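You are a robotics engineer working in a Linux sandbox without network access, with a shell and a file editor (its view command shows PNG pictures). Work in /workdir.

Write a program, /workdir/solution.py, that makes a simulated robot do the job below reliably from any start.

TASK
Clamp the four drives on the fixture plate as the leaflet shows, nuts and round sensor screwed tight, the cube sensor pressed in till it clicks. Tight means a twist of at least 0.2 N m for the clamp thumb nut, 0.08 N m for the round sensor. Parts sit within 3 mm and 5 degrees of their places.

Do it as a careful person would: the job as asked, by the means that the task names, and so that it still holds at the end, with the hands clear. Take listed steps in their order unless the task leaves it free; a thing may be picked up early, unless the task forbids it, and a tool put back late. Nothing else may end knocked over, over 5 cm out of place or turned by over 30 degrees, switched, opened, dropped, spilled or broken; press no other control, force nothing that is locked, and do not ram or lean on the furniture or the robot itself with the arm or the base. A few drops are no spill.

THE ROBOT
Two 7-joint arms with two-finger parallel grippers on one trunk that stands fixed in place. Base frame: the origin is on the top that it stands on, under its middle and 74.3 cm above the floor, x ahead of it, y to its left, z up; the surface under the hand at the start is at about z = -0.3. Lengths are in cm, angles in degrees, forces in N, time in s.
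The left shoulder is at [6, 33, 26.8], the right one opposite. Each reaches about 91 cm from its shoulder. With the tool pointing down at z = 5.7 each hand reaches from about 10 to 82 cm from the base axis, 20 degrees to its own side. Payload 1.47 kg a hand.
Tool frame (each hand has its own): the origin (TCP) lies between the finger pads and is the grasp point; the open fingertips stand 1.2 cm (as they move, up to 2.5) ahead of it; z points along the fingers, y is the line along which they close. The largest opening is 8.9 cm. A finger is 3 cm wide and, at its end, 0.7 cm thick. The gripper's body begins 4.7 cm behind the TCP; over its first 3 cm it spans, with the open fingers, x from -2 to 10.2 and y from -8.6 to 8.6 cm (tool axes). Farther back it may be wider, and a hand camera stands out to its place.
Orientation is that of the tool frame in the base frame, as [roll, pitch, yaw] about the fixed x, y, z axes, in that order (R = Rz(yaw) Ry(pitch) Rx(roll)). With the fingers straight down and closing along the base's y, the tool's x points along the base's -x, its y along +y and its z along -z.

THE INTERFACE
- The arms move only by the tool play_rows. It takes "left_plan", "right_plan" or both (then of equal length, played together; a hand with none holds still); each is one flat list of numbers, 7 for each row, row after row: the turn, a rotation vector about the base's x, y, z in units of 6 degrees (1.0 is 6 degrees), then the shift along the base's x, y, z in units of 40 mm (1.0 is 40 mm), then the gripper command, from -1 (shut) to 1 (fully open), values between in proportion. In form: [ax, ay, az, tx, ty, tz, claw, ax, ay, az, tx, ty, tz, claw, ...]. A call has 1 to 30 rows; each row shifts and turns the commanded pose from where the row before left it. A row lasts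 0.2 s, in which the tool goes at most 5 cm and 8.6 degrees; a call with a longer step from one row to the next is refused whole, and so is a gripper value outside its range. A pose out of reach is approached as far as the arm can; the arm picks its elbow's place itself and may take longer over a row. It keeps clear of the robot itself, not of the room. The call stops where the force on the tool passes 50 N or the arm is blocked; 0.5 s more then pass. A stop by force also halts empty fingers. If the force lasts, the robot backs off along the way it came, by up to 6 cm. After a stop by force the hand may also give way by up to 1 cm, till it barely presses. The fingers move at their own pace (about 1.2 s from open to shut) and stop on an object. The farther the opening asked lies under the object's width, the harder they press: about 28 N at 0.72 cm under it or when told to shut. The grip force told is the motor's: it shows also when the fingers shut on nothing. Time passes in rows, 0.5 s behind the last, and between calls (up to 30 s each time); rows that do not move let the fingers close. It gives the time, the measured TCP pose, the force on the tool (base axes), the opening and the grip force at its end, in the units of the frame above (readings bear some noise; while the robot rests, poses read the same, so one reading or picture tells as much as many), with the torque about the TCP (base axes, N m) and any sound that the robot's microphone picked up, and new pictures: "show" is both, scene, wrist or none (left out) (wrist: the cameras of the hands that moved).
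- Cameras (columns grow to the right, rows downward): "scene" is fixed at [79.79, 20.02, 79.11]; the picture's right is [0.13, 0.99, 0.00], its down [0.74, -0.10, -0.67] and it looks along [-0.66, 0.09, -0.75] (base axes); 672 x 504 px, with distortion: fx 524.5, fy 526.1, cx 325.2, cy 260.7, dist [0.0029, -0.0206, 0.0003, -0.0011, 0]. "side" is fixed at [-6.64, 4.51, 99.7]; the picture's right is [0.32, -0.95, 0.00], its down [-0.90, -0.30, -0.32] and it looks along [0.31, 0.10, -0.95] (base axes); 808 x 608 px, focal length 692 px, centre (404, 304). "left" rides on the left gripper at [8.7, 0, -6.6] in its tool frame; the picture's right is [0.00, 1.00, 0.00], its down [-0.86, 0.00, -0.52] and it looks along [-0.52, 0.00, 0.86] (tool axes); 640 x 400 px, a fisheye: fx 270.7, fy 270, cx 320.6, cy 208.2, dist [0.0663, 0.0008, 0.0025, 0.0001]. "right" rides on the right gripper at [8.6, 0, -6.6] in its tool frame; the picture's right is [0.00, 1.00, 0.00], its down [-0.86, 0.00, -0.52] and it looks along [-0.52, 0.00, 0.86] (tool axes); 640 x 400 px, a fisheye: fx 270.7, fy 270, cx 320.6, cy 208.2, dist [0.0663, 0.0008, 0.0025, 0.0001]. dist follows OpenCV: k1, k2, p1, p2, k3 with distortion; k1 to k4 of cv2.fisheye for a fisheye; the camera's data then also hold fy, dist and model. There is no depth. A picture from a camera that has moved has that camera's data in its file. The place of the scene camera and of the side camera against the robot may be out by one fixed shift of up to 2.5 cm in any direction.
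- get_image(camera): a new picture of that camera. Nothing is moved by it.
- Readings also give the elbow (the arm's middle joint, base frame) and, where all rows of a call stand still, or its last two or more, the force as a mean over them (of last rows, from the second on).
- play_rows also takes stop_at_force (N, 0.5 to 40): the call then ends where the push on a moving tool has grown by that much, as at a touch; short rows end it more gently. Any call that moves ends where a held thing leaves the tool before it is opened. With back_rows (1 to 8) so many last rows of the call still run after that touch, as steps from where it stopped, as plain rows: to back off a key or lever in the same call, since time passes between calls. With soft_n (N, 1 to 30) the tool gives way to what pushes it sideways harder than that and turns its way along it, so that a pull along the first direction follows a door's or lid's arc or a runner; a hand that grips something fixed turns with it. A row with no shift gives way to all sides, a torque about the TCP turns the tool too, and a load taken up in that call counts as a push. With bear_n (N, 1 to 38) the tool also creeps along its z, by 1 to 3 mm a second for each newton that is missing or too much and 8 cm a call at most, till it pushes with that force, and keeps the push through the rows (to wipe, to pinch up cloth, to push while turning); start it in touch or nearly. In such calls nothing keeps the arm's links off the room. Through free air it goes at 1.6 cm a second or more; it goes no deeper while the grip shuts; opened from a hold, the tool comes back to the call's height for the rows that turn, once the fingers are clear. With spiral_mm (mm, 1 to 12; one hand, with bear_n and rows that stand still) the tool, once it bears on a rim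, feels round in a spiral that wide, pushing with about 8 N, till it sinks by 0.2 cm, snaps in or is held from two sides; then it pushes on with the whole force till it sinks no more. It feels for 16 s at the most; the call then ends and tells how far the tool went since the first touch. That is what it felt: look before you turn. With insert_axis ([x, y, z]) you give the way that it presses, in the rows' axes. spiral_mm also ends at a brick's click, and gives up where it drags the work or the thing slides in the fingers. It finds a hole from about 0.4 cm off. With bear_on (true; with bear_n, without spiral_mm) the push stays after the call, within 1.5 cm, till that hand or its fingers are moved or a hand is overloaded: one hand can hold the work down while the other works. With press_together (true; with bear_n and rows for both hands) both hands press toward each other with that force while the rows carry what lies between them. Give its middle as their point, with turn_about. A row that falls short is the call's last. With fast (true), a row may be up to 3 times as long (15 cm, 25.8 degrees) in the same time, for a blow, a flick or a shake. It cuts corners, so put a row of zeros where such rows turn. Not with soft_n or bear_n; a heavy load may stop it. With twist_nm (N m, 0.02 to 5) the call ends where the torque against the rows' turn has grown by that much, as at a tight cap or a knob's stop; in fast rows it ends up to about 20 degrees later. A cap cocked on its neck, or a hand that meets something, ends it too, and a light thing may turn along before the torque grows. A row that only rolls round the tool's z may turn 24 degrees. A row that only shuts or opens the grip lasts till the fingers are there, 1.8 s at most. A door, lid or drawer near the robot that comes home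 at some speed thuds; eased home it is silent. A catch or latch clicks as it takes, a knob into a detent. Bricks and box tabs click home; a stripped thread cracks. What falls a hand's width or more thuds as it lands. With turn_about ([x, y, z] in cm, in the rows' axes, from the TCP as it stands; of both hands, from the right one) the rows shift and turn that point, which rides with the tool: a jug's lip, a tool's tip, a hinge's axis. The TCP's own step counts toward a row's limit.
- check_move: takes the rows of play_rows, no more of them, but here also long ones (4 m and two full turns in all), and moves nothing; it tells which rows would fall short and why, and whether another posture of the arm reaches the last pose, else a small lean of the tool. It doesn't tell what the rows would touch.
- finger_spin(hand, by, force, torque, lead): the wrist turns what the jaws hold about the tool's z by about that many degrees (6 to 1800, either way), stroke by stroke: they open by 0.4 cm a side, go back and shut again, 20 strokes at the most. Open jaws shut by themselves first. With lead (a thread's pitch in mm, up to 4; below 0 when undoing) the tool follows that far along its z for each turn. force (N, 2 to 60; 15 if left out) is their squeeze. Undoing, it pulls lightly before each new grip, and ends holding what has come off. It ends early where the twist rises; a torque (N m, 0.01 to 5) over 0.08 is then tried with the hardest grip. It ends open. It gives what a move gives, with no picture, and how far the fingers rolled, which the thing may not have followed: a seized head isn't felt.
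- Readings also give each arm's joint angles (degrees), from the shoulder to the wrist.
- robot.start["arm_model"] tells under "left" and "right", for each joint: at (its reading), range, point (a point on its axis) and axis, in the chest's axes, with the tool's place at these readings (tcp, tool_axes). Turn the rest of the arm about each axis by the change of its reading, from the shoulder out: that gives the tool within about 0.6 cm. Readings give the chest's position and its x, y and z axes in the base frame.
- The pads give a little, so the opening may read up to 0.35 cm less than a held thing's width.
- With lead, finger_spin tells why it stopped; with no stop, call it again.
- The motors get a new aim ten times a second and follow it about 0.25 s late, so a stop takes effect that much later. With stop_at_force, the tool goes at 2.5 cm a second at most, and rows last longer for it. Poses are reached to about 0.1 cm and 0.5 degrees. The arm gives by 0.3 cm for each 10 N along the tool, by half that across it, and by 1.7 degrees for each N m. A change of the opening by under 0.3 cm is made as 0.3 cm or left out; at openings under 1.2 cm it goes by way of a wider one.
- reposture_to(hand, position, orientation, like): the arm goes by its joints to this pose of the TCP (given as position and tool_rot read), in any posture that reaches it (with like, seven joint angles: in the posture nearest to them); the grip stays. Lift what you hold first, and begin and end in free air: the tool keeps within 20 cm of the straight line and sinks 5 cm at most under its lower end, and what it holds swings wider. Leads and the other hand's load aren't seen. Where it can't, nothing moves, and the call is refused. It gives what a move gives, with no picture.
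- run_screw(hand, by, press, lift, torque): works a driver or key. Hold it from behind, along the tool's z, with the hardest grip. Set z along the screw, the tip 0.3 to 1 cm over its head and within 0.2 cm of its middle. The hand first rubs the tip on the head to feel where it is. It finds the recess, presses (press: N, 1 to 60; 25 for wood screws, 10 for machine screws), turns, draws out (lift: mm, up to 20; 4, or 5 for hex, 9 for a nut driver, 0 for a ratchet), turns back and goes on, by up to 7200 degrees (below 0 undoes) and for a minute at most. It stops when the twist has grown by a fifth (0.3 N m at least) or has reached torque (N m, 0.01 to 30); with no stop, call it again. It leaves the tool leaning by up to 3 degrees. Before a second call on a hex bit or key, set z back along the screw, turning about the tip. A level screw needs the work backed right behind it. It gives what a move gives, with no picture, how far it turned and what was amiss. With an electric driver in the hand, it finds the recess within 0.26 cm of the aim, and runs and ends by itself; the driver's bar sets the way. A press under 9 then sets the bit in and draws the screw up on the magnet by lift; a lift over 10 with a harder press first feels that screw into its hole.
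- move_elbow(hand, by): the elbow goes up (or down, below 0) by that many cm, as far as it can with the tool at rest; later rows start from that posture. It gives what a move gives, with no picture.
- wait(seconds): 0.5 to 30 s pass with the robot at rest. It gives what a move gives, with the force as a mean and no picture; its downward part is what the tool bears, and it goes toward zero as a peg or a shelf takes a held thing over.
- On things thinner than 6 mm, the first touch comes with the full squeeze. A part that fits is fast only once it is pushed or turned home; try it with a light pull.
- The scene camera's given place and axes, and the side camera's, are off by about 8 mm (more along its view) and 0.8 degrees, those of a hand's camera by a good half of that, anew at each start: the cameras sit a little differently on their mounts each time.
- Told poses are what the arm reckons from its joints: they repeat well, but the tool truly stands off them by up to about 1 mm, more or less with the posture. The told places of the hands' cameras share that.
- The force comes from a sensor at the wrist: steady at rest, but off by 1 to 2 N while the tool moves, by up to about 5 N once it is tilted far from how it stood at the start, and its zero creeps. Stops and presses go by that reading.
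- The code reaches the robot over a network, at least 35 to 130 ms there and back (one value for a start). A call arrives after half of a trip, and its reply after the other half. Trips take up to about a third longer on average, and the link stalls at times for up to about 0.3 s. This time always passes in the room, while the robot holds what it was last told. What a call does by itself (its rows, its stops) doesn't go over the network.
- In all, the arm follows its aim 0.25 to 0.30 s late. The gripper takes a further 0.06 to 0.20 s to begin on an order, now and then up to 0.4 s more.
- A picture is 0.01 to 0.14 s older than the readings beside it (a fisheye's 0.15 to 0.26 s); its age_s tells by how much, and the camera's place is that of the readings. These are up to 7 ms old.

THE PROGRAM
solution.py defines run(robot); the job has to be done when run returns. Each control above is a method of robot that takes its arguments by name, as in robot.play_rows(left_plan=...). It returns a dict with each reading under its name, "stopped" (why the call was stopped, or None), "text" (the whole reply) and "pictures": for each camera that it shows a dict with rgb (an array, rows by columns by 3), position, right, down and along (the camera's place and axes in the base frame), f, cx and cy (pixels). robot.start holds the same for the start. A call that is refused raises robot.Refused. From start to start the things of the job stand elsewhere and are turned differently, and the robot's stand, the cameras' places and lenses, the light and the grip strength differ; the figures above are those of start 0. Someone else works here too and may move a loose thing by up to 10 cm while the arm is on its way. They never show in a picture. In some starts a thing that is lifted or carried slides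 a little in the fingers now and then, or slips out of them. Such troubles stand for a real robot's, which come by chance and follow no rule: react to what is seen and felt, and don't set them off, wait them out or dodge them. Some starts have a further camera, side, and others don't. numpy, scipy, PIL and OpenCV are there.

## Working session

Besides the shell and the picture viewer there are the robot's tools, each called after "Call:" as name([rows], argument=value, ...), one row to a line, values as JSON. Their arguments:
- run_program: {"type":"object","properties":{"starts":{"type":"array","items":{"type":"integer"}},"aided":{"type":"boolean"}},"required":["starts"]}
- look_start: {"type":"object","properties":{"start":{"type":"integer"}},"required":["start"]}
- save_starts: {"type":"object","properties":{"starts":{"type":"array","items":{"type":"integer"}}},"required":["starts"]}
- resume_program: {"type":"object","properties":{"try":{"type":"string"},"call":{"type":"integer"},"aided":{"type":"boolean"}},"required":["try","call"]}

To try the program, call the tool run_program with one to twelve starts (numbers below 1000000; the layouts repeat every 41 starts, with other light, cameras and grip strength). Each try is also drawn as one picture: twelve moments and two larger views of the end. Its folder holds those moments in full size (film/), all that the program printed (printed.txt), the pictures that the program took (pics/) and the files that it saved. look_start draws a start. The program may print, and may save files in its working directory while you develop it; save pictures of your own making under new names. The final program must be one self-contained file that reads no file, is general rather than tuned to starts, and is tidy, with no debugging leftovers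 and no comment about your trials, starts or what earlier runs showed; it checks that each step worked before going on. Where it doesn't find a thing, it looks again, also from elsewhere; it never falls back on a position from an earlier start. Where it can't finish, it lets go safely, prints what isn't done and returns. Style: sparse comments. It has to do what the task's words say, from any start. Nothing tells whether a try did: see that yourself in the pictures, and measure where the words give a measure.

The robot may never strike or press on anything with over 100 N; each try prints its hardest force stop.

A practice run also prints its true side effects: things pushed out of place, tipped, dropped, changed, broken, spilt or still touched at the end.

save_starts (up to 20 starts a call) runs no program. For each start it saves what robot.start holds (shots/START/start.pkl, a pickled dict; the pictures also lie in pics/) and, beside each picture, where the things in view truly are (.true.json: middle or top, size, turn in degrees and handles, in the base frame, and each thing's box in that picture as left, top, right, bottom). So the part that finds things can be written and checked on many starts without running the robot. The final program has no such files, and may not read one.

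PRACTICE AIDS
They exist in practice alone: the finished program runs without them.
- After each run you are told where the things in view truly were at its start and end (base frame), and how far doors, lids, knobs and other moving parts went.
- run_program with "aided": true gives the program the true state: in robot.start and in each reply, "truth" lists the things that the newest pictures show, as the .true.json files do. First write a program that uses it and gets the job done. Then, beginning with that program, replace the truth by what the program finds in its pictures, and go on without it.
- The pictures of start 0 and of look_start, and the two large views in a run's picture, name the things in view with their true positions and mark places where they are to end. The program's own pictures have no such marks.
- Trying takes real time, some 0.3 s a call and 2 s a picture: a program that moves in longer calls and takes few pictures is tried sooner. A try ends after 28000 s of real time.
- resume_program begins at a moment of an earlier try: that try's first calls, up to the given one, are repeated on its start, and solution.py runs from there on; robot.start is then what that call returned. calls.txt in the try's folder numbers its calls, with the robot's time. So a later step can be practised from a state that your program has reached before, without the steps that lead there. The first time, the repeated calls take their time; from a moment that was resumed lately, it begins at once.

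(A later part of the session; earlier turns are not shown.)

```bash
cd /workdir && ./mk.sh && cat src/a_geom.py src/c_shapes.py src/d_vision.py
```

```text
"""Builds the drive fixture: round sensor, combs, drives, sleeves, bar, nuts, cube sensor.

Lengths are in cm. A pose is a 4 x 4 matrix in the base frame unless it says otherwise.
"""
import contextlib
import copy
import functools
import itertools

import cv2
import numpy as np
from scipy import ndimage
from scipy.spatial.transform import Rotation

X, Y, Z = np.eye(3)
SIDES = (Z, X, -X, Y, -Y, -Z)
HANDS = ("left", "right")


# ---------------------------------------------------------------- geometry

def unit(v):
    v = np.asarray(v, float)
    return v / (np.linalg.norm(v, axis=-1, keepdims=True) + 1e-12)


def norm(v):
    return np.linalg.norm(v, axis=-1)


def pose(p=(0, 0, 0), R=np.eye(3)):
    T = np.eye(4)
    T[:3, :3], T[:3, 3] = R, p
    return T


def shift(x=0.0, y=0.0, z=0.0):
    return pose((x, y, z))


def turn(axis, degrees):
    return pose(R=Rotation.from_rotvec(unit(axis) * np.radians(degrees)).as_matrix())


def flat(x, y, z, yaw):
    return shift(x, y, z) @ turn(Z, yaw)


def inv(T):
    return pose(-T[:3, :3].T @ T[:3, 3], T[:3, :3].T)


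def apply(T, P):
    return np.asarray(P, float) @ T[:3, :3].T + T[:3, 3]


def about(point, T):
    return pose(point) @ T @ pose(-np.asarray(point))


def twist(x):
    return pose(x[:3], Rotation.from_rotvec(x[3:6]).as_matrix())


def untwist(T):
    return np.r_[T[:3, 3], Rotation.from_matrix(T[:3, :3]).as_rotvec()]


def yaw_of(T):
    return np.degrees(np.arctan2(T[1, 0], T[0, 0]))


def tilt_of(T):
    return np.degrees(np.arccos(np.clip(T[2, 2], -1, 1)))


def wrap(degrees, period=360.0):
    return (degrees + period / 2) % period - period / 2


def gap(A, B):
    """Distance and angle between two poses."""
    x = untwist(inv(A) @ B)
    return norm(x[:3]), np.degrees(norm(x[3:]))


def blend(A, B, share):
    return A @ twist(untwist(inv(A) @ B) * share)


def side_up(T):
    return max(SIDES, key=lambda side: side @ T[2, :3])


def is_level(T):
    return np.abs(T[2, :3]).max() > 1 - 1e-7


DOWN = turn(Y, 180)
from b_arm import *  #dev


# ---------------------------------------------------------------- shapes of the parts

class Solid:
    """A convex piece between two polygons with equally many corners."""

    def __init__(self, low, high, paint, drawn="all"):
        self.low, self.high = low, high = np.asarray(low, float), np.asarray(high, float)
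        self.paint, self.drawn = paint, drawn
        self.centre = np.r_[low, high].mean(0)
        self.radius = norm(np.r_[low, high] - self.centre).max()
        lid = np.cross(low[1] - low[0], low[2] - low[1])
        normals = unit(np.r_[np.cross(np.roll(low, -1, 0) - low, high - low), [lid, lid]])
        points = np.r_[low, low[:1], high[:1]]
        self.normals = normals * np.sign(((points - self.centre) * normals).sum(1))[:, None]
        self.levels = (self.normals * points).sum(1)

    def moved(self, T):
        return Solid(apply(T, self.low), apply(T, self.high), self.paint, self.drawn)

    def holds(self, P):
        return (P @ self.normals.T <= self.levels).all(1)

    def hides(self, P, eye, margin=0.0):
        sight, away = eye - P, eye - self.centre
        hidden = (sight @ away) ** 2 > (sight ** 2).sum(1) * (away @ away - (self.radius + 2 * margin) ** 2)
        if not hidden.any():
            return hidden
        room, rate = self.levels + margin - 0.01 - P[hidden] @ self.normals.T, sight[hidden] @ self.normals.T + 1e-9
        enter = np.where(rate < 0, room / rate, 0).max(1, initial=0)
        leave = np.where(rate > 0, room / rate, 1).min(1, initial=1)
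        hidden[hidden] = enter < leave
        return hidden

    def edges(self):
        n, N = len(self.low), self.normals
        for i in range(n if self.drawn else 0):
            yield self.high[i], self.high[(i + 1) % n], N[i], N[-1]
            if self.drawn != "top":
                yield self.low[i], self.high[i], N[i], N[(i - 1) % n]
            if self.drawn == "all":
                yield self.low[i], self.low[(i + 1) % n], N[i], N[-2]

    def skin(self, spacing):
        """Scattered points of the surface and their normals."""
        a, b, c, d = self.low, np.roll(self.low, -1, 0), np.roll(self.high, -1, 0), self.high
        triangles = np.concatenate([np.stack(np.broadcast_arrays(*t), 1)
                                    for t in ((a, b, c), (a, c, d), (a, b, a.mean(0)), (c, d, d.mean(0)))])
        normals = np.r_[self.normals[:-2], self.normals[:-2], np.repeat(self.normals[-2:], len(a), 0)]
        area = np.cumsum(norm(np.cross(triangles[:, 1] - triangles[:, 0], triangles[:, 2] - triangles[:, 0]))) / 2
        index = np.searchsorted(area, np.arange(0, area[-1], spacing ** 2))
        shares = np.random.default_rng(0).dirichlet([1, 1, 1], len(index))
        return np.einsum("nk,nkj->nj", shares, triangles[index]), normals[index]


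def prism(outline, z0, z1, paint, drawn="all"):
    outline = np.asarray(outline, float)
    return Solid(*(np.c_[outline, np.full(len(outline), z)] for z in (z0, z1)), paint, drawn)


def block(x0, x1, y0, y1, z0, z1, paint, drawn="all"):
    return prism([(x0, y0), (x1, y0), (x1, y1), (x0, y1)], z0, z1, paint, drawn)


def rod(radius, z0, z1, paint, drawn="all", at=(0, 0), sides=32):
    angles = np.arange(sides) * 2 * np.pi / sides
    return prism(radius * np.c_[np.cos(angles), np.sin(angles)] + at, z0, z1, paint, drawn)


def rail(axis, start, end, profile, paint):
    """A profile drawn out along x (axis 0) or y (axis 1)."""
    return Solid(*(np.insert(np.array(profile, float), axis, v, 1) for v in (start, end)), paint)


class Shape:
    """Edge and surface samples of a part, and the coarse bodies (centre, half size, round) that bound it."""

    def __init__(self, solids, spacing, bodies=None, is_round=False):
        self.solids, self.spacing, self.is_round = solids, spacing, is_round
        self.corners = np.concatenate([np.r_[s.low, s.high] for s in solids])
        low, high = self.corners.min(0), self.corners.max(0)
        self.centre, self.half = (low + high) / 2, (high - low) / 2
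        self.bodies = bodies or [(self.centre, self.half, is_round)]
        rows, paints, skins, skin_paints = [], [], [], []
        for solid in solids:
            others = [s for s in solids if s is not solid]
            for a, b, n1, n2 in solid.edges():
                count = max(1, round(norm(b - a) / spacing))
                P = a + np.outer((np.arange(count) + 0.5) / count, b - a)
                P = P[~self.seam(P, n1, n2, [s for s in others if s.paint == solid.paint])]
                rows += [(*p, *((b - a) / count), *n1, *n2) for p in P]
                paints += [solid.paint] * len(P)
            P, N = solid.skin(1.6 * spacing)
            bare = ~np.any([s.holds(P + 0.004 * N) for s in others] + [np.zeros(len(P), bool)], 0)
            skins.append(np.c_[P, N][bare])
            skin_paints += [solid.paint] * bare.sum()
        self.points, self.steps, self.n1, self.n2 = np.split(np.array(rows), 4, 1)
        self.smooth = (self.n1 * self.n2).sum(1) > 0.9
        self.skin, self.skin_normals = np.split(np.concatenate(skins), 2, 1)
        self.paints, self.skin_paints = np.array(paints), np.array(skin_paints)

    @staticmethod
    def seam(P, n1, n2, others):
        """Where a face runs on flush into another piece, so that no edge shows."""
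        def inside(offset):
            return np.any([s.holds(P + 0.02 * offset) for s in others] + [np.zeros(len(P), bool)], 0)
        return (inside(n1 - n2) | inside(n2 - n1)) & ~inside(n1 + n2)

    def hides(self, P, eye):
        hidden = np.zeros(len(P), bool)
        near = norm(np.cross(unit(eye - P), self.centre - P)) < norm(self.half)
        if near.any():
            hidden[near] = np.any([s.hides(P[near], eye) for s in self.solids], 0)
        return hidden


PLATE_TOP, STUD_X, STUD_TOP, COLLAR_TOP = 1.2, 7.2, 11.25, 1.5
BOSS, BOSS_TOP, BOSS_STUD_TOP = (7.4, -5.2), 2.4, 2.9
POCKET_Y, POCKET_FLOOR, RIM_TOP = 4.8, 1.3, 1.6
SLOTS, SLOT_FLOOR = (-3.9, -1.3, 1.3, 3.9), 0.8
SLEEVE_SEAT, SLEEVE_LENGTH, BAR_THICKNESS, CLIP_TOP = 1.78, 7.32, 1.2, 1.6
RACK_FLOOR, BOARD_TOP, PEGS = 0.6, 0.6, ((-2.8, 6.2), (2.8, 6.2))
# The leaflet's order, toward the round sensor.
DRIVES = ("red", "yellow", "blue", "green")


def plate_shape():
    solids = [block(-9, 9, -6.8, 6.8, 0, PLATE_TOP - 0.06, "pale", "top"), rod(1.0, PLATE_TOP, BOSS_TOP, "steel", at=BOSS),
              rod(0.25, BOSS_TOP, BOSS_STUD_TOP, "steel", "", BOSS, 8)]
    bodies = [((0, 0, RIM_TOP / 2), (9, 6.8, RIM_TOP / 2), False), ((*BOSS, BOSS_TOP / 2), (1, 1, BOSS_TOP / 2), True)]
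    for side in (-1, 1):
        at = (side * STUD_X, 0)
        solids += [rod(1.25, PLATE_TOP, COLLAR_TOP, "steel", at=at), rod(0.4, COLLAR_TOP, STUD_TOP, "steel", "upper", at)]
        bodies.append(((*at, STUD_TOP / 2), (0.4, 0.4, STUD_TOP / 2), True))
        for axis, length, inner in ((0, 5.75, 1.05), (1, 1.45, 5.35)):
            profile = np.array([(0, PLATE_TOP), (0.4, PLATE_TOP), (0.4, RIM_TOP), (0.15, RIM_TOP), (0, RIM_TOP - 0.15)])
            wall = rail(axis, -length, length, profile + [inner, 0], "steel")
            solids += [wall.moved(flat(0, side * POCKET_Y, 0, yaw)) for yaw in (0, 180)]
    return Shape(solids, 0.25, bodies)


def comb_shape():
    solids = [rail(0, -5.3, 5.3, [(-1, 0), (-0.25, 0), (-0.25, 2.75), (-0.5, 3), (-1, 3)], "cream"),
              block(-5.3, 5.3, -0.25, 1, 0, SLOT_FLOOR, "cream")]
    for x in (-2.6, 0, 2.6):
        tooth = np.array([(-0.88, SLOT_FLOOR), (0.88, SLOT_FLOOR), (0.88, 2.75), (0.64, 3), (-0.64, 3), (-0.88, 2.75)])
        solids.append(rail(1, -0.25, 1, tooth + [x, 0], "cream"))
    for side in (-1, 1):
        tooth = np.array([(4.32, SLOT_FLOOR), (5.3, SLOT_FLOOR), (5.3, 3), (4.56, 3), (4.32, 2.75)])
        solids.append(rail(1, -0.25, 1, tooth * [side, 1], "cream"))
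    return Shape(solids, 0.2)


def bar_shape():
    top = BAR_THICKNESS
    wall = rail(0, -1.13, 1.13, [(0.83, top + 0.02), (1.13, top + 0.02), (1.13, CLIP_TOP), (0.83, CLIP_TOP)], "dark")
    return Shape([block(-8.6, 8.6, -1.5, 1.5, top - 0.03, top, "pale", "top"),
                  block(-8.6, 8.6, -1.5, 1.5, 0.03, top - 0.03, "steel", ""), block(-8.6, 8.6, -1.5, 1.5, 0, 0.03, "pale", "")]
                 + [rod(0.5, *face, "hole", "top", (x, 0)) for x in (-STUD_X, STUD_X) for face in ((top, top + 0.005), (0, -0.005))]
                 + [wall.moved(turn(Z, yaw)) for yaw in (0, 90, 180, 270)], 0.2,
                 [((0, 0, top / 2), (8.6, 1.5, top / 2), False), ((0, 0, CLIP_TOP / 2), (1.13, 1.13, CLIP_TOP / 2), False)])


def drive_shape(paint):
    return Shape([block(-0.34, 0.34, -5, 5, 0, 7, paint), block(-0.348, -0.34, -2.8, 2.8, 1.7, 5, "label", ""),
                  block(-0.22, 0.22, 5, 5.008, 0.8, 5.2, "hole", "")], 0.25)


SHAPES = {
    "plate": plate_shape(),
    "comb": comb_shape(),
    "bar": bar_shape(),
    "sleeve": Shape([rod(0.9, 0, SLEEVE_LENGTH, "black"), rod(0.5, -0.005, SLEEVE_LENGTH + 0.005, "hole")],
                    0.15, is_round=True),
    "nut": Shape([rod(0.8, 0, 0.7, "brass"), rod(1.33, 0.7, 1.9, "brass"), rod(0.44, -0.005, 1.905, "hole")],
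                 0.12, is_round=True),
    "round": Shape([rod(0.93, 0, 0.8, "olive", sides=6), rod(0.8, 0.8, 2.5, "steel"), rod(0.81, 1.25, 2.15, "maroon"),
                    Solid(rod(0.8, 2.5, 2.6, "steel").low, rod(0.7, 2.5, 2.6, "steel").high, "steel", "top"),
                    rod(0.28, 2.6, 3.1, "olive", sides=16)], 0.1, is_round=True),
    "cube": Shape([block(-0.785, 0.785, -0.785, 0.785, 0, 1.585, "purple"), rod(0.26, 1.6, 2.2, "olive", sides=16)], 0.1),
    "board": Shape([block(-5, 5, -9, 9, 0, BOARD_TOP, "dark")], 0.4,
                   [((0, 0, BOARD_TOP / 2), (5, 9, BOARD_TOP / 2), False)] + [((*p, 1.1), (0.4, 0.4, 1.1), True) for p in PEGS]),
    "rack": Shape([block(-5.5, 5.5, -6, 6, 0, RACK_FLOOR, "dark"), block(-4.75, 4.75, -5.5, 5.5, RACK_FLOOR, 2.4, "dark", "")],
                  0.4, [((0, 0, 0.3), (5.5, 6, 0.3), False), ((0, 0, 1.2), (4.75, 5.5, 1.2), False)]),
    **{colour: drive_shape("brass" if colour == "yellow" else colour) for colour in DRIVES},
}
# What the two holders come stocked with.
STOCK = {
    "rack": [(colour, shift(x, 0, RACK_FLOOR)) for colour, x in zip(("yellow", "green", "red", "blue"), SLOTS)],
    "board": [("sleeve", shift(*peg, BOARD_TOP)) for peg in PEGS],
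}
SHAPES.update({f"full {holder}": Shape(SHAPES[holder].solids + [s.moved(T) for kind, T in stock for s in SHAPES[kind].solids], 0.35)
               for holder, stock in STOCK.items()})
BOSS_SHAPE = Shape(SHAPES["plate"].solids[1:3], 0.12)

FULL_OPENING = 8.9


def tip_reach(opening):
    """How far the fingertips stand ahead of the TCP; they swing forward as they close."""
    return np.sqrt(5.5 ** 2 - (opening / 2 - 0.9) ** 2) - 3.07


def finger_solids(opening):
    y, z = opening / 2, tip_reach(opening)
    finger = [block(-1.5, 1.5, y, y + 0.7, z - 3.8, z, "dark"), block(-1.3, 1.3, y + 0.7, y + 1.35, z - 4.5, z - 1.2, "dark", ""),
              block(-1.9, 1.9, y - 0.3 if y > 1 else y + 0.1, y + 6, z - 8, z - 3.7, "dark", "")]
    return finger + [s.moved(turn(Z, 180)) for s in finger]


def pads_shape(opening):
    """The fingertips, of which only the silhouette shows."""
    y, z = opening / 2, tip_reach(opening)
    finger = [block(-1.42, 1.42, y, y + 0.2, z - 3.2, z - 0.15, "dark", "upper"),
              block(-1.47, 1.47, y + 0.2, y + 0.7, z - 1.1, z - 0.11, "dark", "upper"),
              block(-1.47, 1.47, y + 0.2, y + 1.3, z - 4, z - 1.1, "dark", "")]
    shape = Shape(finger + [s.moved(turn(Z, 180)) for s in finger], 0.1)
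    shape.smooth[:] = True
    return shape


def shell(low, high, spacing):
    """Points on the faces of a box."""
    axes = [np.linspace(a, b, int(np.ceil((b - a) / spacing)) + 1) for a, b in zip(low, high)]
    P = np.stack(np.meshgrid(*axes), -1).reshape(-1, 3)
    return P[(np.isclose(P, low) | np.isclose(P, high)).any(1)]


@functools.lru_cache(None)
def hand_points(openings):
    """Points on the fingers, and on the rest of the hand, in the tool frame."""
    fingers, links = [], []
    for opening in openings:
        y, z = opening / 2, tip_reach(opening)
        fingers += [shell((-1.45, y, z - 3.8), (1.45, y + 0.7, z - 0.03), 0.7),
                    shell((-1.3, y + 1.35, z - 4.5), (1.3, y + 1.35, z - 1.2), 0.7)]
        links += [shell((-1.5, y + out, z - back), (1.5, y + out, z - back), 0.75)
                  for out, back in ((1.8, 4.5), (2.4, 5.1), (3, 5.7), (3.7, 6), (4.4, 6.3), (5.1, 6.5), (5.1, 7.5))]
    fingers, links = np.concatenate(fingers), np.concatenate(links)
    wrist = shell((-4.3, -5, -16), (3.6, 5, -9), 1.3)
    rest = [links, links * [1, -1, 1], shell((-2.2, -5.3, -8), (2.2, 5.3, -4.7), 1.1),
            wrist[norm(wrist[:, :2]) < 5.6], shell((7, -1.6, -10), (10.5, 1.6, -6), 1.1),
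            shell((-5.9, -1.6, -12.2), (-3.5, 1.6, -8.1), 1.2), np.linspace((3.5, 0, -11), (7, 0, -8.5), 5)]
    return np.r_[fingers, fingers * [1, -1, 1]], np.concatenate(rest)
< truncated lines 346-399 >
...eye(self):
        return self.camera[:3, 3]

    def image(self):
        burnt = np.clip((self.rgb.min(-1, keepdims=True) - 215.0) / 30, 0, 1)
        gains = self.hand.gains + burnt * (self.hand.gains.mean() - self.hand.gains)
        return cv2.GaussianBlur(np.float32(self.rgb * gains), (0, 0), 0.6)

    def masks(self):
        return paint_masks(self.image)

    def project(self, P):
        L = apply(inv(self.camera), P)
        aside = np.hypot(L[..., 0], L[..., 1]) + 1e-12
        angle = np.arctan2(aside, L[..., 2])
        return L[..., :2] * (angle * np.polyval(self.bend, angle ** 2) / aside)[..., None] * self.focal + self.middle

    def rays(self, pixels):
        """Sight lines in the camera's axes."""
        v = (pixels - self.middle) / self.focal
        angle = radius = norm(v) + 1e-12
        for _ in range(15):
            angle = radius / np.polyval(self.bend, angle ** 2)
        return np.c_[v * (np.sin(angle) / radius)[:, None], np.cos(angle)]

    def frames(self, pixels):
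        return (pixels > 2).all(-1) & (pixels < np.array(self.rgb.shape[1::-1]) - 3).all(-1) & (norm(pixels - self.middle) < 305)

    def lookup(self, mask, pixels):
        column, row = np.moveaxis(np.clip(pixels + 0.5, 0, np.array(mask.shape[1::-1]) - 1).astype(int), -1, 0)
        return mask[row, column]

    def sees(self, P, others=(), margin=0.0):
        """Which points lie in the picture, hidden neither by the robot nor by the given (part, pose) pairs."""
        seen, eye, back = self.frames(self.project(P)), self.eye, inv(self.tool)
        for solid in self.fingers:
            seen[seen] = ~solid.hides(apply(back, P[seen]), apply(back, eye), margin)
        sight, spheres = P[seen] - eye, np.array(self.spheres)
        ahead = unit(sight) @ (spheres[:, :3] - eye).T
        seen[seen] = ~((ahead > 0) & (ahead < norm(sight)[:, None])
                       & (norm(spheres[:, :3] - eye) ** 2 - ahead ** 2 < spheres[:, 3] ** 2)).any(1)
        for part, T in others:
            seen[seen] = ~part.shape.hides(apply(inv(T), P[seen]), apply(inv(T), eye))
        return seen

    def open_area(self):
        """The pixels that show the room rather than the robot."""
        rows, columns = self.rgb.shape[:2]
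        pixels = np.stack(np.meshgrid(np.arange(1.5, columns, 4), np.arange(1.5, rows, 4)), -1)
        area = self.frames(pixels)
        area[area] = self.sees(apply(self.camera, 80 * self.rays(pixels[area])), [self.load] if self.load else [], 0.5)
        return np.kron(area, np.ones((4, 4), bool))

    def shows(self, paints, pixels):
        """1 where a pixel shows its paint, 0 where it does not, NaN for paints that mirror or vanish."""
        shown = np.full(len(pixels), np.nan)
        for paint in set(paints) & set(self.masks):
            shown[paints == paint] = self.lookup(self.masks[paint], pixels[paints == paint])
        return shown


# ---------------------------------------------------------------- fitting a shape to pictures

class Outline:
    """The edges of a shape that a view shows, and the picture's edges found across each of them."""

    def __init__(self, view, shape, T, others, reach):
        eye = apply(inv(T), view.eye)
        sight = unit(eye - shape.points)
        f1, f2 = (sight * shape.n1).sum(1), (sight * shape.n2).sum(1)
        rim = f1 * f2 < 0
        seen = rim | ((np.minimum(f1, f2) > 0.1) & ~shape.smooth)
        lifted = shape.points + 0.02 * unit(shape.n1 + shape.n2)
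        seen[seen] = view.sees(apply(T, lifted[seen]), others)
        seen[seen] = ~shape.hides(lifted[seen], eye)
        self.count = seen.sum()
        if not self.count:
            return
        P, centre, rim = apply(T, shape.points[seen]), apply(T, shape.centre), rim[seen]
        self.pixels = pixels = view.project(P)
        slopes = np.stack([view.project(P + 0.01 * axis) - pixels for axis in (X, Y, Z)], -1) / 0.01
        along = np.einsum("nij,nj->ni", slopes, shape.steps[seen] @ T[:3, :3].T)
        across = unit(along)[:, ::-1] * [1, -1]
        rate = np.einsum("ni,nij->nj", across, slopes)
        outward = np.sign((rate * ((shape.n1 + shape.n2)[seen] @ T[:3, :3].T)).sum(1, keepdims=True))
        self.across = across = across * outward
        self.rates = np.c_[rate, np.cross(P - centre, rate)] * outward
        self.weights = np.minimum(norm(along), 4) / 4 * np.where(rim, 1, 0.5) * np.where(shape.paints[seen] == "steel", 0.5, 1)

        span = int(np.clip(reach * norm(rate).max() + 4, 5, 45))
        spots = pixels[:, None] + np.arange(-span, span + 0.1, 0.5)[:, None] * across[:, None]
        colours = np.mean([cv2.remap(view.image, np.float32(spots + side * unit(along)[:, None]), None, cv2.INTER_CUBIC,
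                                     borderMode=cv2.BORDER_REPLICATE) for side in (-1, 0, 1)], 0)
        step = norm(colours[:, 4:] - colours[:, :-4])
        before, here, after = step[:, :-2], step[:, 1:-1], step[:, 2:]
        contrast = np.where((here > before) & (here >= after), here / (norm(colours[:, 3:-3]) + 60), 0)
        best = np.argsort(-contrast, 1)[:, :3 + span // 3]
        before, here, after, contrast = (np.take_along_axis(a, best, 1) for a in (before, here, after, contrast))
        self.offsets = (best + 3 + np.clip((after - before) / (4 * here - 2 * before - 2 * after + 1e-6), -1, 1)) / 2 - span
        inside = pixels[:, None] + (self.offsets - 1.6)[..., None] * across[:, None]
        wrong = view.shows(np.repeat(shape.paints[seen], best.shape[1]), inside.reshape(-1, 2)).reshape(best.shape) == 0
        self.trust = contrast ** 2 / (contrast ** 2 + 0.07 ** 2) * np.where(wrong, 0.35, 1) * (0.7 + np.minimum(contrast, 0.3))

    def agreement(self, x, blur):
        return self.trust * np.exp(-0.5 * ((self.offsets - (self.rates @ x)[:, None]) / blur) ** 2)

    def votes(self, moves, blur):
        """How well the edges agree after each of many small moves."""
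        grid = np.arange(-46, 47)
        table = (self.trust[..., None] * np.exp(-0.5 * ((self.offsets[..., None] - grid) / blur) ** 2)).max(1)
        index = np.clip(np.float32(self.rates) @ np.float32(moves.T) + 46.5, 0, 92).astype(np.intp)
        return self.weights @ np.take_along_axis(table, index, 1)


class Fit:
    """A shape's pose refined on pictures. `spread` has the expected errors as columns of shift and turn."""

    def __init__(self, views, shape, T, spread, others=()):
        self.pose = T
        self.edges = self.firmness = self.paint = self.evidence = self.total = 0.0
        sizes = norm(spread[:3].T) + norm(spread[3:].T) * shape.half.max()
        used = np.zeros(len(sizes))
        for stage, (reach, blurs) in enumerate(((2.5 * sizes.max(), (2.5, 2, 1.5)), (0.1, (2, 1.4, 1, 1)), (0, (1, 0.7, 0.7)))):
            self.outlines = outlines = [o for o in (Outline(v, shape, self.pose, others, reach) for v in views) if o.count]
            if not outlines:
                return
            u = np.zeros(len(sizes))
            if stage == 0:
                tries = np.random.default_rng(0).normal(0, 1, (1200, len(u))) * np.linspace(0, 1.6, 1200)[:, None]
                tries *= sizes > 0.25 * sizes.max()
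                votes = sum(o.votes(tries @ spread.T, 1.8) for o in outlines)
                u = tries[np.argmax(votes * (1 - 0.012 * (tries ** 2).sum(1)))]
            for blur in np.repeat(blurs, 2):
                H, g = np.eye(len(u)), -used
                for o in outlines:
                    share = o.agreement(spread @ u, blur)
                    share = share / (share.sum(1, keepdims=True) + 0.15) * o.weights[:, None] / blur ** 2
                    J = o.rates @ spread
                    H, g = H + J.T @ (J * share.sum(1, keepdims=True)), g + J.T @ (share * o.offsets).sum(1)
                u = np.linalg.solve(H, g)
            used = used + u
            self.pose = about(apply(self.pose, shape.centre), twist(spread @ u)) @ self.pose
        weights = np.concatenate([o.weights for o in outlines])
        agreement = np.concatenate([o.agreement(spread @ u, 1.0).max(1) for o in outlines])
        self.evidence, self.edges = weights.sum(), weights @ agreement / weights.sum()
        # The few edges that alone fix the pose in some direction count for more.
        J = np.concatenate([o.rates for o in outlines]) * np.sqrt(weights)[:, None] * np.repeat([1, 1 / shape.half.max()], 3)
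        self.firmness = np.average(agreement, weights=(J @ np.linalg.inv(J.T @ J + 300 * np.eye(6)) * J).sum(1))
        right, area = painted(views, shape, self.pose, others)
        if area.any():
            self.paint = np.exp(np.average(np.log((right + 0.05 * area + 0.2) / (1.05 * area + 0.7)), weights=np.sqrt(area)))
        self.total = (self.edges - 0.3) * self.evidence + 0.5 * (right - 0.3 * area).sum()

    @property
    def score(self):
        return self.edges * self.paint


def painted(views, shape, T, others):
    """For each paint, how much of its surface is seen in the right colour, and how much is seen at all."""
    colours = shape.skin_paints
    right, area = np.zeros((2, len(colours)))
    for view in views:
        eye = apply(inv(T), view.eye)
        lifted = shape.skin + 0.02 * shape.skin_normals
        facing = (unit(eye - shape.skin) * shape.skin_normals).sum(1)
        seen = (facing > 0.25) & np.isin(colours, list(view.masks))
        seen[seen] = view.sees(apply(T, lifted[seen]), others)
        seen[seen] = ~shape.hides(lifted[seen], eye)
        area[seen] += facing[seen] ** 2
        right[seen] += facing[seen] ** 2 * view.shows(colours[seen], view.project(apply(T, shape.skin[seen])))
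    return np.array([(right[colours == colour].sum(), area[colours == colour].sum()) for colour in set(colours)]).T


def leeway(aside, up, tilt, yaw, axes=np.eye(3)):
    """A spread for Fit, from cm and degrees."""
    return np.kron(np.eye(2), axes) * np.r_[np.broadcast_to(aside, 2), up, np.radians(np.r_[np.broadcast_to(tilt, 2), yaw])]


# ---------------------------------------------------------------- calibrating the hand cameras

def balance_white(views):
    """Gains that give the bench its usual colour."""
    pixels = np.concatenate([cv2.blur(v.rgb, (5, 5))[v.open_area][::23] for v in views]).astype(float)
    r, g, b = np.log(pixels + 8).T
    bench = (b - r > 0.1) & (b - r < 0.8) & (np.abs(b - g - 0.4 * (b - r)) < 0.1) & (pixels[:, 1] > 75)
    tint = b - r
    counts, bins = np.histogram(tint[bench], np.arange(0.1, 0.8, 0.01))
    counts = ndimage.gaussian_filter1d(counts.astype(float), 2.0)
    peaks = np.flatnonzero((counts == ndimage.maximum_filter1d(counts, 9)) & (counts > 0.2 * counts.max()))
    return BENCH_COLOUR / np.median(pixels[bench & (np.abs(tint - bins[peaks[-1]]) < 0.05)], 0)


def match_views(views):
    """Spots seen in two views: both views' numbers and both sight lines."""
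    sift, spots = cv2.SIFT_create(1500, contrastThreshold=0.012, enable_precise_upscale=True), []
    for view in views:
        mask = cv2.erode(np.uint8(view.open_area), np.ones((17, 17)))
        keys, looks = sift.detectAndCompute(cv2.cvtColor(view.rgb, cv2.COLOR_RGB2GRAY), mask)
        small = np.array([k.size < 8 for k in keys])
        spots.append((view.rays(np.array([k.pt for k in keys]))[small], np.sqrt(looks / looks.sum(1, keepdims=True))[small]))
    matches = []
    for i, j in itertools.combinations(range(len(views)), 2):
        (a, looks_a), (b, looks_b) = spots[i], spots[j]
        planes = unit(np.cross(a @ views[i].told[:3, :3].T, views[j].eye - views[i].eye))
        alike = np.where(np.abs(planes @ views[j].told[:3, :3] @ b.T) < 0.07, looks_a @ looks_b.T, 0)
        best, (second, first) = alike.argmax(1), np.partition(alike, -2, 1)[:, -2:].T
        good = (alike.argmax(0)[best] == np.arange(len(a))) & (first > 0.9) & (1 - first < 0.55 * (1 - second))
        matches += [(i, j, *a[k], *b[best[k]]) for k in np.flatnonzero(good)]
    matches = np.array(matches)
    return matches[:, :2].T.astype(int), np.stack([matches[:, 2:5], matches[:, 5:]])


def adjust_mounts(views, numbers, rays, anchors):
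    """Sets each camera's place on its hand so that matched sight lines meet.

    `anchors` has for each hand a point, in the told and in the true camera's axes.
    """
    hands = list(dict.fromkeys(v.hand for v in views))
    owner, told = np.array([hands.index(v.hand) for v in views]), np.array([v.told for v in views])
    prior = np.array([0.3, 0.3, 0.7, 0.007, 0.007, 0.007] * len(hands) + ([0.04] * 3 + [0.0006] * 3) * len(views))
    x, rows = np.zeros(len(prior)), np.arange(numbers.shape[1])

    def lines(nudge):
        moves = x.reshape(-1, 6)
        C = (told @ [twist(m + nudge) for m in moves[owner] + moves[len(hands):]])[numbers]
        return list(zip(C[..., :3, 3], np.einsum("snij,snj->sni", C[..., :3, :3], rays)))

    def miss(first, second):
        na, nb = np.cross(second[0] - first[0], first[1]), np.cross(second[0] - first[0], second[1])
        return (na * second[1]).sum(1) / np.hypot(norm(na), norm(nb)) * views[0].focal[0]

    for blur in (8, 4, 2, 1, 0.6, 0.4, 0.4, 0.4):
        first, second = lines(0)
        errors, J = miss(first, second), np.zeros((len(rows), len(x)))
        for k, nudge in enumerate(np.eye(6) * 1e-5):
            moved = lines(nudge)
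            for view, changed in zip(numbers, (miss(moved[0], second), miss(first, moved[1]))):
                for slot in (owner[view], len(hands) + view):
                    J[rows, 6 * slot + k] += (changed - errors) / 1e-5
        weights = 1 / (1 + (errors / blur) ** 2) ** 2 / blur ** 2
        H, g = J.T @ (J * weights[:, None]) + np.diag(prior ** -2), J.T @ (weights * errors) + x / prior ** 2
        for hand, (given, seen) in anchors.items():
            own = slice(6 * hands.index(hand), 6 * hands.index(hand) + 6)
            A = np.c_[np.eye(3), np.cross(np.eye(3), seen).T] / 0.015
            H[own, own] += A.T @ A
            g[own] += A.T @ (apply(twist(x[own]), seen) - given) / 0.015
        x -= np.linalg.solve(H, g)
    for hand, move in zip(hands, x.reshape(-1, 6)):
        hand.mount = twist(move)


def calibrate(views):
    """Finds both cameras' colour gains and true places."""
    numbers, rays = match_views(views)
    adjust_mounts(views, numbers, rays, {})
    anchors = {}
    for hand in {v.hand for v in views}:
        own = [v for v in views if v.hand is hand]
        hand.gains = balance_white(own)
        still = copy.copy(own[-1])
        still.rgb, still.fingers = np.mean([v.rgb for v in own], 0), []
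        found = Fit([still], pads_shape(hand.opening), still.tool, leeway(0.15, 0.35, 0.1, 0.1, still.tool[:3, :3]))
        if found.edges > 0.6:
            anchors[hand] = (inv(still.told) @ still.tool)[:3, 3], (inv(still.camera) @ found.pose)[:3, 3]
    adjust_mounts(views, numbers, rays, anchors)
```

```bash
cd /workdir && cat src/f_world.py src/h_finding.py
```

```text
from d_vision import *  #dev


# ---------------------------------------------------------------- what stands where

class Part:
    def __init__(self, kind, name):
        self.kind, self.name, self.shape = kind, name, SHAPES[kind]
        self.pose = self.last_seen = None

    def lay(self, T):
        """Notes the pose; a round part that lies has its y up, and a sleeve that stands has its z up."""
        up = T[2, :3]
        if self.shape.is_round and abs(up[2]) < 0.7:
            T = T @ turn(Z, -np.degrees(np.arctan2(up[0], up[1])))
        elif self.kind == "sleeve" and up[2] < 0:
            T = T @ about(self.shape.centre, DOWN)
        self.pose = T
        self.last_seen = self.centre

    @contextlib.contextmanager
    def imagined(self, T):
        here, self.pose = self.pose, T
        yield
        self.pose = here

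    @property
    def centre(self):
        return apply(self.pose, self.shape.centre)

    def distance(self, P):
        local = apply(inv(self.pose), P)
        return np.min([body_distance(local - centre, half, is_round) for centre, half, is_round in self.shape.bodies], 0)


def body_distance(P, half, is_round):
    excess = np.abs(P) - half
    if is_round:
        excess = np.stack([np.hypot(P[..., 0], P[..., 1]) - half[0], excess[..., 2]], -1)
    return norm(np.maximum(excess, 0)) + np.minimum(excess.max(-1), 0)


# The bench is mapped on a grid; rows run along x and columns along y.
CELL = 0.4
GRID_LOW = np.array([-6.0, -36.0])
GRID = np.stack(np.meshgrid(np.arange(-6, 66, CELL), np.arange(-36, 96, CELL), indexing="ij"), -1)
FLOORS = {"board": BOARD_TOP, "rack": RACK_FLOOR, "plate": PLATE_TOP}
ANY_FLOOR = (0.0, BOARD_TOP, PLATE_TOP, BOSS_TOP)
HOLDER_FLOORS = {"sleeve": BOARD_TOP, **dict.fromkeys(DRIVES, RACK_FLOOR)}
CLUTTER_HEIGHT, LEAFLET_DEPTH, LEAFLET_LEAN, LEAFLET_NEAREST = 4.0, 12.0, np.radians(30), 40.0
# How far from the line between the shoulders the arms may swing.
ROAM = 68.0
# The robot's mast and the feet of its arms: pose, half size, round.
ROBOT_BODIES = [(shift(0, 0, 4), (5.6, 5.6, 4.5), True), (shift(-1.8, 0, 9.8), (9.4, 2.8, 1.5), False),
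                (shift(0, 0, 11) @ turn(Y, -15.3) @ shift(z=40), (2.4, 2.4, 40), True),
                (shift(-15, 0, 85), (12, 16, 14), False)]
for _y in (-33, 33):
    ROBOT_BODIES += [(shift(6, _y, 11), (5.2, 5.2, 11), True), (shift(5, _y, 0), (8.5, 6.5, 1.2), False)]


class World:
    """The known parts, the leaflets, and a map of whatever else stands on the bench."""

    def __init__(self):
        self.parts, self.bumps = [], []
        self.level = -0.5
        self.leaflets = (LEAFLET_NEAREST - GRID[..., 0]) * np.cos(LEAFLET_LEAN)
        self.bench = self.inland = self.clutter = self.bare = None

    def placed(self, without=()):
        return [p for p in self.parts if p.pose is not None and p not in without]

    def around(self, part):
        return [(p, p.pose) for p in self.placed([part])]

    @staticmethod
    def robot_distance(P):
        return np.min([body_distance(apply(inv(T), P), half, r) for T, half, r in ROBOT_BODIES], 0)

    @staticmethod
    def berth_distance(P):
        """To the space round the feet of its arms that the robot keeps the hands out of."""
        return np.hypot(P[..., 0] - 6, np.abs(P[..., 1]) - 33) - np.interp(P[..., 2], (6, 11), (7.6, 6.6))

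    def wall_distance(self, P):
        """To the leaning leaflets, to whatever rises behind them, and to the bounds of the arms' space."""
        feet = P - np.minimum((P[..., 2:] - self.level) * np.tan(LEAFLET_LEAN), LEAFLET_DEPTH) * X
        return np.minimum(on_map(self.leaflets, feet), ROAM - np.hypot(P[..., 0] - 6, np.maximum(np.abs(P[..., 1]) - 33, 0)))

    def part_distance(self, P, without=(), within=6.0):
        d = np.full(P.shape[:-1], within)
        for part in self.placed(without):
            close = norm(P - part.centre) < norm(part.shape.half) + within
            if close.any():
                d[close] = np.minimum(d[close], part.distance(P[close]))
        return d

    def distance(self, P, without=(), within=6.0):
        """From points to the nearest thing on the bench; exact only up to `within`."""
        height, d = P[..., 2] - self.level, self.wall_distance(P)
        if self.clutter is None:
            return np.minimum(d, height - STUD_TOP - 1)
        low = height < STUD_TOP + 2 + within
        clutter = np.maximum(on_map(self.clutter, P[low]), height[low] - CLUTTER_HEIGHT)
        d[low] = np.min([d[low], clutter, self.part_distance(P[low], without, within)], 0)
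        return d

    def supports(self, part, T):
        """Whether a part in this pose rests on the bench or on another part, and does not run through one."""
        P = apply(T, part.shape.skin)
        holders = ("plate", "rack", "comb", "board") if part.kind in HOLDER_FLOORS else ("plate",)
        if (self.part_distance(P, [p for p in self.parts if p is part or p.kind in holders]) < -0.15).mean() > 0.12:
            return False
        low = P[P[:, 2] < P[:, 2].mean()]
        height = low[:, 2].min() - self.floor(part, T)
        return part.kind == "plate" or abs(height) < 0.4 or height > 0 and self.part_distance(low, [part]).min() < 0.3

    def floor(self, part, T):
        """The height of the bench, or of the flat thing on it, under the middle of a part in this pose."""
        below = apply(T, part.shape.centre) * [1, 1, 0] + (self.level + 0.3) * Z
        return self.level + max((FLOORS.get(p.kind, 0) for p in self.placed([part]) if p.distance(below) < 0), default=0)

    def settled(self, part, T):
        """The pose made level and put on its floor, where it nearly is so already."""
        shape, up, centre = part.shape, side_up(T), apply(T, part.shape.centre)
        level = about(centre, pose(R=Rotation.align_vectors([Z], [T[:3, :3] @ up])[0].as_matrix())) @ T
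        corners = apply(level, shape.corners)
        if norm(corners - apply(T, shape.corners)).max() > 0.2 or shape.is_round and not up[2]:
            return T
        floor = self.floor(part, T)
        drop = floor - corners[:, 2].min()
        return shift(z=drop) @ level if abs(drop) < (0.28 if floor > self.level else 0.4) else level


def on_map(values, P):
    return ndimage.map_coordinates(values, np.moveaxis((P[..., :2] - GRID_LOW) / CELL, -1, 0), order=1, mode="nearest")
from g_motion import *  #dev


# ---------------------------------------------------------------- finding things

LAYER = 0.6
# Each kind's telling paint, the least score of a true fit, and the sides that can face up, the usual one first.
LOOKS = {
    "plate": ("pale", 0.35, [Z]),
    "board": ("dark", 0.45, [Z]),
    "rack": ("dark", 0.35, [Z]),
    "full board": ("dark", 0.4, [Z]),
    "full rack": ("blue", 0.25, [Z]),
    "comb": ("cream", 0.35, [Z, Y, -Y, -Z, X, -X]),
    "bar": ("pale", 0.36, [Z, -Z, Y, X]),
    "sleeve": ("black", 0.2, [Z, X]),
    "nut": ("brass", 0.35, [Z, -Z, X]),
    "round": ("maroon", 0.3, [unit((0, 1, -0.05)), Z]),
    "cube": ("purple", 0.3, [X, Z]),
    **{colour: ("brass" if colour == "yellow" else colour, 0.25, [Z, X, -X, Y, -Y]) for colour in DRIVES},
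}
# Turns after which a part looks nearly the same.
DOUBLES = {
    "cube": [turn(X, 90), turn(X, 180), turn(X, 270), turn(Y, 90), turn(Y, 270)],
    "comb": [turn(axis, 180) for axis in (X, Y, Z)],
    **dict.fromkeys(("round", "nut", "bar"), [turn(Y, 180)]),
    **dict.fromkeys(("plate", "full board", "full rack") + DRIVES, [turn(Z, 180)]),
}


def likeness(part, fit):
    """1 or more where a fit shows the part; the round sensor shows little of itself from above."""
    return fit.score / LOOKS[part.kind][1] * (2.7 if part.kind == "round" and tilt_of(fit.pose) < 20 else 1)


def confirms(part, fit):
    """Where a part is expected, clear edges make up for colours dulled by shade or glare."""
    if part.kind == "plate":
        return fit.edges > 0.45 or fit.edges > 0.3 and fit.paint > 0.45
    return likeness(part, fit) > (0.5 if fit.edges > 0.4 else 1)


def resting(shape, up):
    """The shape's pose with this side up, over the origin and touching z = 0."""
    T = pose(R=Rotation.align_vectors([Z], [up])[0].as_matrix()) @ pose(-shape.centre)
    return shift(z=-apply(T, shape.corners)[:, 2].min()) @ T


def on_grid(level):
    return np.dstack([GRID, np.full(GRID.shape[:2], level)])


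class Census:
    """For points over the bench, the share of some views in which they show each paint."""

    def __init__(self, views, world):
        self.views, self.world, self.level = views, world, world.level
        self.sights, self.shares = {}, {}

    def sight(self, layer):
        if layer not in self.sights:
            P, self.sights[layer] = on_grid(self.level + layer * LAYER), []
            for view in self.views:
                pixels = view.project(P)
                weight = view.lookup(view.open_area, pixels) * view.frames(pixels) * np.minimum(40 / norm(P - view.eye), 1.3) ** 3
                self.sights[layer].append((np.float32(pixels), np.float32(weight)))
        return self.sights[layer]

    def share(self, paint, layer):
        if (paint, layer) not in self.shares:
            sights = self.sight(layer)
            shown = sum(view.lookup(view.masks[paint], pixels) * weight for view, (pixels, weight) in zip(self.views, sights))
            self.shares[paint, layer] = shown / (sum(weight for _, weight in sights) + 0.3)
        return self.shares[paint, layer]

    def guesses(self, part, up, base, area, count):
        """The poses, with this side up at this height, at which the colours suit a part best."""
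        shape, paint, rng = part.shape, LOOKS[part.kind][0], np.random.default_rng(0)
        T = shift(z=base) @ resting(shape, up)
        P, N, colours = apply(T, shape.skin), shape.skin_normals @ T[:3, :3].T, shape.skin_paints
        upper = (N[:, 2] > 0.5) | (P[:, 2] > max(base + 3, P[:, 2].max() - 1.5))
        inside = [(P[i], colours[i]) for i in rng.permutation(np.flatnonzero(upper & np.isin(colours, list(self.views[0].masks))))[:70]]
        top = P[colours == paint, 2].max()
        ring = (P + 0.8 * N)[(np.abs(N[:, 2]) < 0.5) & (P[:, 2] <= top)]
        if part.kind == "round" and up[2] > 0.5:
            # Slanted views show an upright band in front of the foot of its axis.
            inside, top = [((base + z) * Z, colour) for z, colour in ((0, paint), (LAYER, paint), (3, "olive"))], base
        ring = ring[body_distance(apply(inv(T), ring) - shape.centre, shape.half, shape.is_round) > 0.5]
        ring = rng.permutation(ring) * [1, 1, 0] + top * Z
        side = np.round(np.arctan2(*(ring[:, :2] / np.abs(ring[:, :2]).max(0)).T) / (np.pi / 2)) % 4

        likely = ndimage.maximum_filter(self.share(paint, round(top / LAYER)), 4 * int(shape.half.max()) + 3)
        cells = np.argwhere(area & (likely > min(0.35, 0.6 * likely[area].max(initial=0))))
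        yaws = np.arange(0, 360, 7.5 if np.ptp(P[:, :2]) > 5 else 22.5)

        def shown(point, its_paint):
            padded = np.pad(self.share(its_paint, round(point[2] / LAYER)), 40)
            steps, stride = np.round((spin(2, np.radians(yaws)) @ point)[:, :2] / CELL).astype(int), [padded.shape[1], 1]
            return padded.ravel()[((cells + 40) @ stride)[:, None] + steps @ stride]

        beside = [np.mean([shown(p, paint) for p in ring[side == k][:12]], 0) for k in set(side)]
        scores = sum(shown(*probe) for probe in inside) / len(inside) - 0.4 * (np.mean(beside, 0) + np.max(beside, 0))
        found = []
        while len(found) < count and scores.max(initial=0) > 0.08:
            i, k = np.unravel_index(scores.argmax(), scores.shape)
            found.append((scores[i, k], flat(*GRID[tuple(cells[i])], self.level, yaws[k]) @ T))
            alike = (np.abs(wrap(yaws - yaws[k], 180)) < 35) | (shape.is_round and abs(up[2]) > 0.5)
            scores[np.ix_(norm(cells - cells[i]) * CELL < max(1.5, 0.5 * shape.half.max()), alike)] = 0
        return found

    def find(self, part, ups, bases, near=None):
        """Looks for a part on the given sides and heights; sets its pose and tells whether it was found."""
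        world, shape, others = self.world, part.shape, self.world.around(part)
        P = on_grid(self.level + 1)
        area = ndimage.binary_dilation(world.bench if world.bare is None else world.bare > 0, iterations=3)
        area &= world.robot_distance(P) > 0
        if near is not None:
            area &= norm(GRID - near[:2]) < 18
        guesses = []
        for up, base in itertools.product(ups, bases):
            free, P = area.copy(), on_grid(self.level + base)[area]
            if not (up[2] > 0.5 and base == HOLDER_FLOORS.get(part.kind)):
                middle = apply(resting(shape, up), shape.centre)
                free[area] = ((world.part_distance(P + middle, [part]) > shape.half.min() - 0.7)
                              & (world.part_distance(P, [part]) < (0.7 if base else np.inf)))
            for twin, _ in others:
                if twin.kind == part.kind:
                    free &= norm(GRID - twin.centre[:2]) > 1.5
            guesses += self.guesses(part, up, base, free, 2 if base else 5)
        guesses.sort(key=lambda guess: -guess[0])
        size = shape.half.max()
        spread = leeway(0.3, 0.3, 8 / size, min(10, 20 / size))
        poses = [T for score, T in guesses[:6 if len(ups) == 1 else 24] if score > 0.35 * guesses[0][0]]
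        poses = [A for T in poses for A in doubles(part, T) if part.kind == "round" or tilt_of(inv(T) @ A) < 1]
        fits = [Fit(best_views(self.views, shape, T, others, 4), shape, T, spread, others) for T in poses]
        fits = [f for f in fits if f.evidence > 15 and world.supports(part, f.pose)]
        self.note = [round(float(g[0]), 2) for g in guesses[:3]], [round(float(f.score), 2) for f in fits], None  #dev
        if not fits:
            return False
        best = max(fits, key=lambda fit: likeness(part, fit))
        best = settle_double(best_views(self.views, shape, best.pose, others, 7), part, best.pose, others)
        self.note = *self.note[:2], best  #dev
        if likeness(part, best) < 1 or not world.supports(part, best.pose):
            return False
        if part.kind == "plate" and world.clutter is None:
            world.level = best.pose[2, 3]
        part.lay(world.settled(part, best.pose))
        return True


def best_views(views, shape, T, others, count):
    P = apply(T, shape.skin[::len(shape.skin) // 40])
    worth = [view.sees(P, others).mean() / norm(view.eye - P.mean(0)) ** 2 for view in views]
    return [views[i] for i in np.argsort(worth)[::-1][:count]]


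def pin_tint(views, shape, T, others):
    """How brassy the pictures are where a sensor in this pose has its pin."""
    pin, tints = np.array([[0, 0, 2 * shape.half[2] - 0.25]]), []
    for view in views:
        if view.sees(apply(T, pin), others)[0] and not shape.solids[0].hides(pin, apply(inv(T), view.eye))[0]:
            r, g, b = np.log(view.lookup(view.image, view.project(apply(T, pin[0]))) + 8)
            tints.append((r + g) / 2 - b + 0.2)
    return np.sum(tints) / (len(tints) + 0.5)


def doubles(part, T):
    pivot = part.shape.solids[0].centre if part.kind == "cube" else part.shape.centre
    return [T] + [T @ about(pivot, double) for double in DOUBLES.get(part.kind, [])]


def settle_double(views, part, T, others):
    """The fit at the right one of the poses in which a part looks nearly the same."""
    shape = part.shape
    spread = leeway(0.12, 0.12, 4 / shape.half.max(), 4 / shape.half.max())

    def merit(A):
        if part.kind == "cube":
            return pin_tint(views, shape, A, others)
        if part.kind == "plate":
            return Fit(views, BOSS_SHAPE, A, leeway(0.05, 0.05, 0.1, 0.1), others).edges
        return Fit(views, shape, A, spread, others).total

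    settle_double.note = sorted(round(merit(A), 2) for A in doubles(part, T))[::-1][:2]  #dev
    return Fit(views, shape, max(doubles(part, T), key=merit), spread, others)


def bench_seen(census):
    """The cells that show the bench or a known part on it."""
    world = census.world
    shown = ndimage.binary_opening(census.share("bench", 0) > 0.22, iterations=2)
    patches, _ = ndimage.label(shown | (world.part_distance(on_grid(world.level + 0.3)) < 0.8))
    sure = ndimage.binary_erosion(census.share("bench", 0) > 0.7, iterations=4)
    return np.isin(patches, patches[sure])


def outline_bench(census):
    seen = bench_seen(census)
    outline = cv2.convexHull(np.int32(np.argwhere(seen)[:, ::-1]))
    bench = census.world.bench = cv2.fillConvexPoly(np.zeros(seen.shape, np.uint8), outline, 1) > 0
    census.world.inland = (ndimage.distance_transform_edt(bench) - ndimage.distance_transform_edt(~bench)) * CELL


def map_bench(census):
    """Notes where the leaflets and unknown things stand, and where the bench is bare."""
    world, seen = census.world, bench_seen(census)
    far = GRID[..., 0] > LEAFLET_NEAREST
    behind = far & (np.cumsum(seen[::-1], 0)[::-1] == 0) & (GRID[..., 1] < GRID[seen & far, 1].max())
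    behind = ndimage.binary_opening(behind, np.ones((1, 15)))
    world.leaflets = ndimage.distance_transform_edt(~behind, (CELL * np.cos(LEAFLET_LEAN), CELL)) - CELL / 2
    strange = world.bench & ~seen & (world.leaflets > 1) & (world.robot_distance(on_grid(world.level)) > 1)
    strange = ndimage.binary_opening(strange, np.ones((9, 9)))
    world.clutter = ndimage.distance_transform_edt(~strange) * CELL - CELL / 2
    world.bare = ndimage.distance_transform_edt(np.pad(world.bench & ~strange & ~behind, 1))[1:-1, 1:-1] * CELL
```

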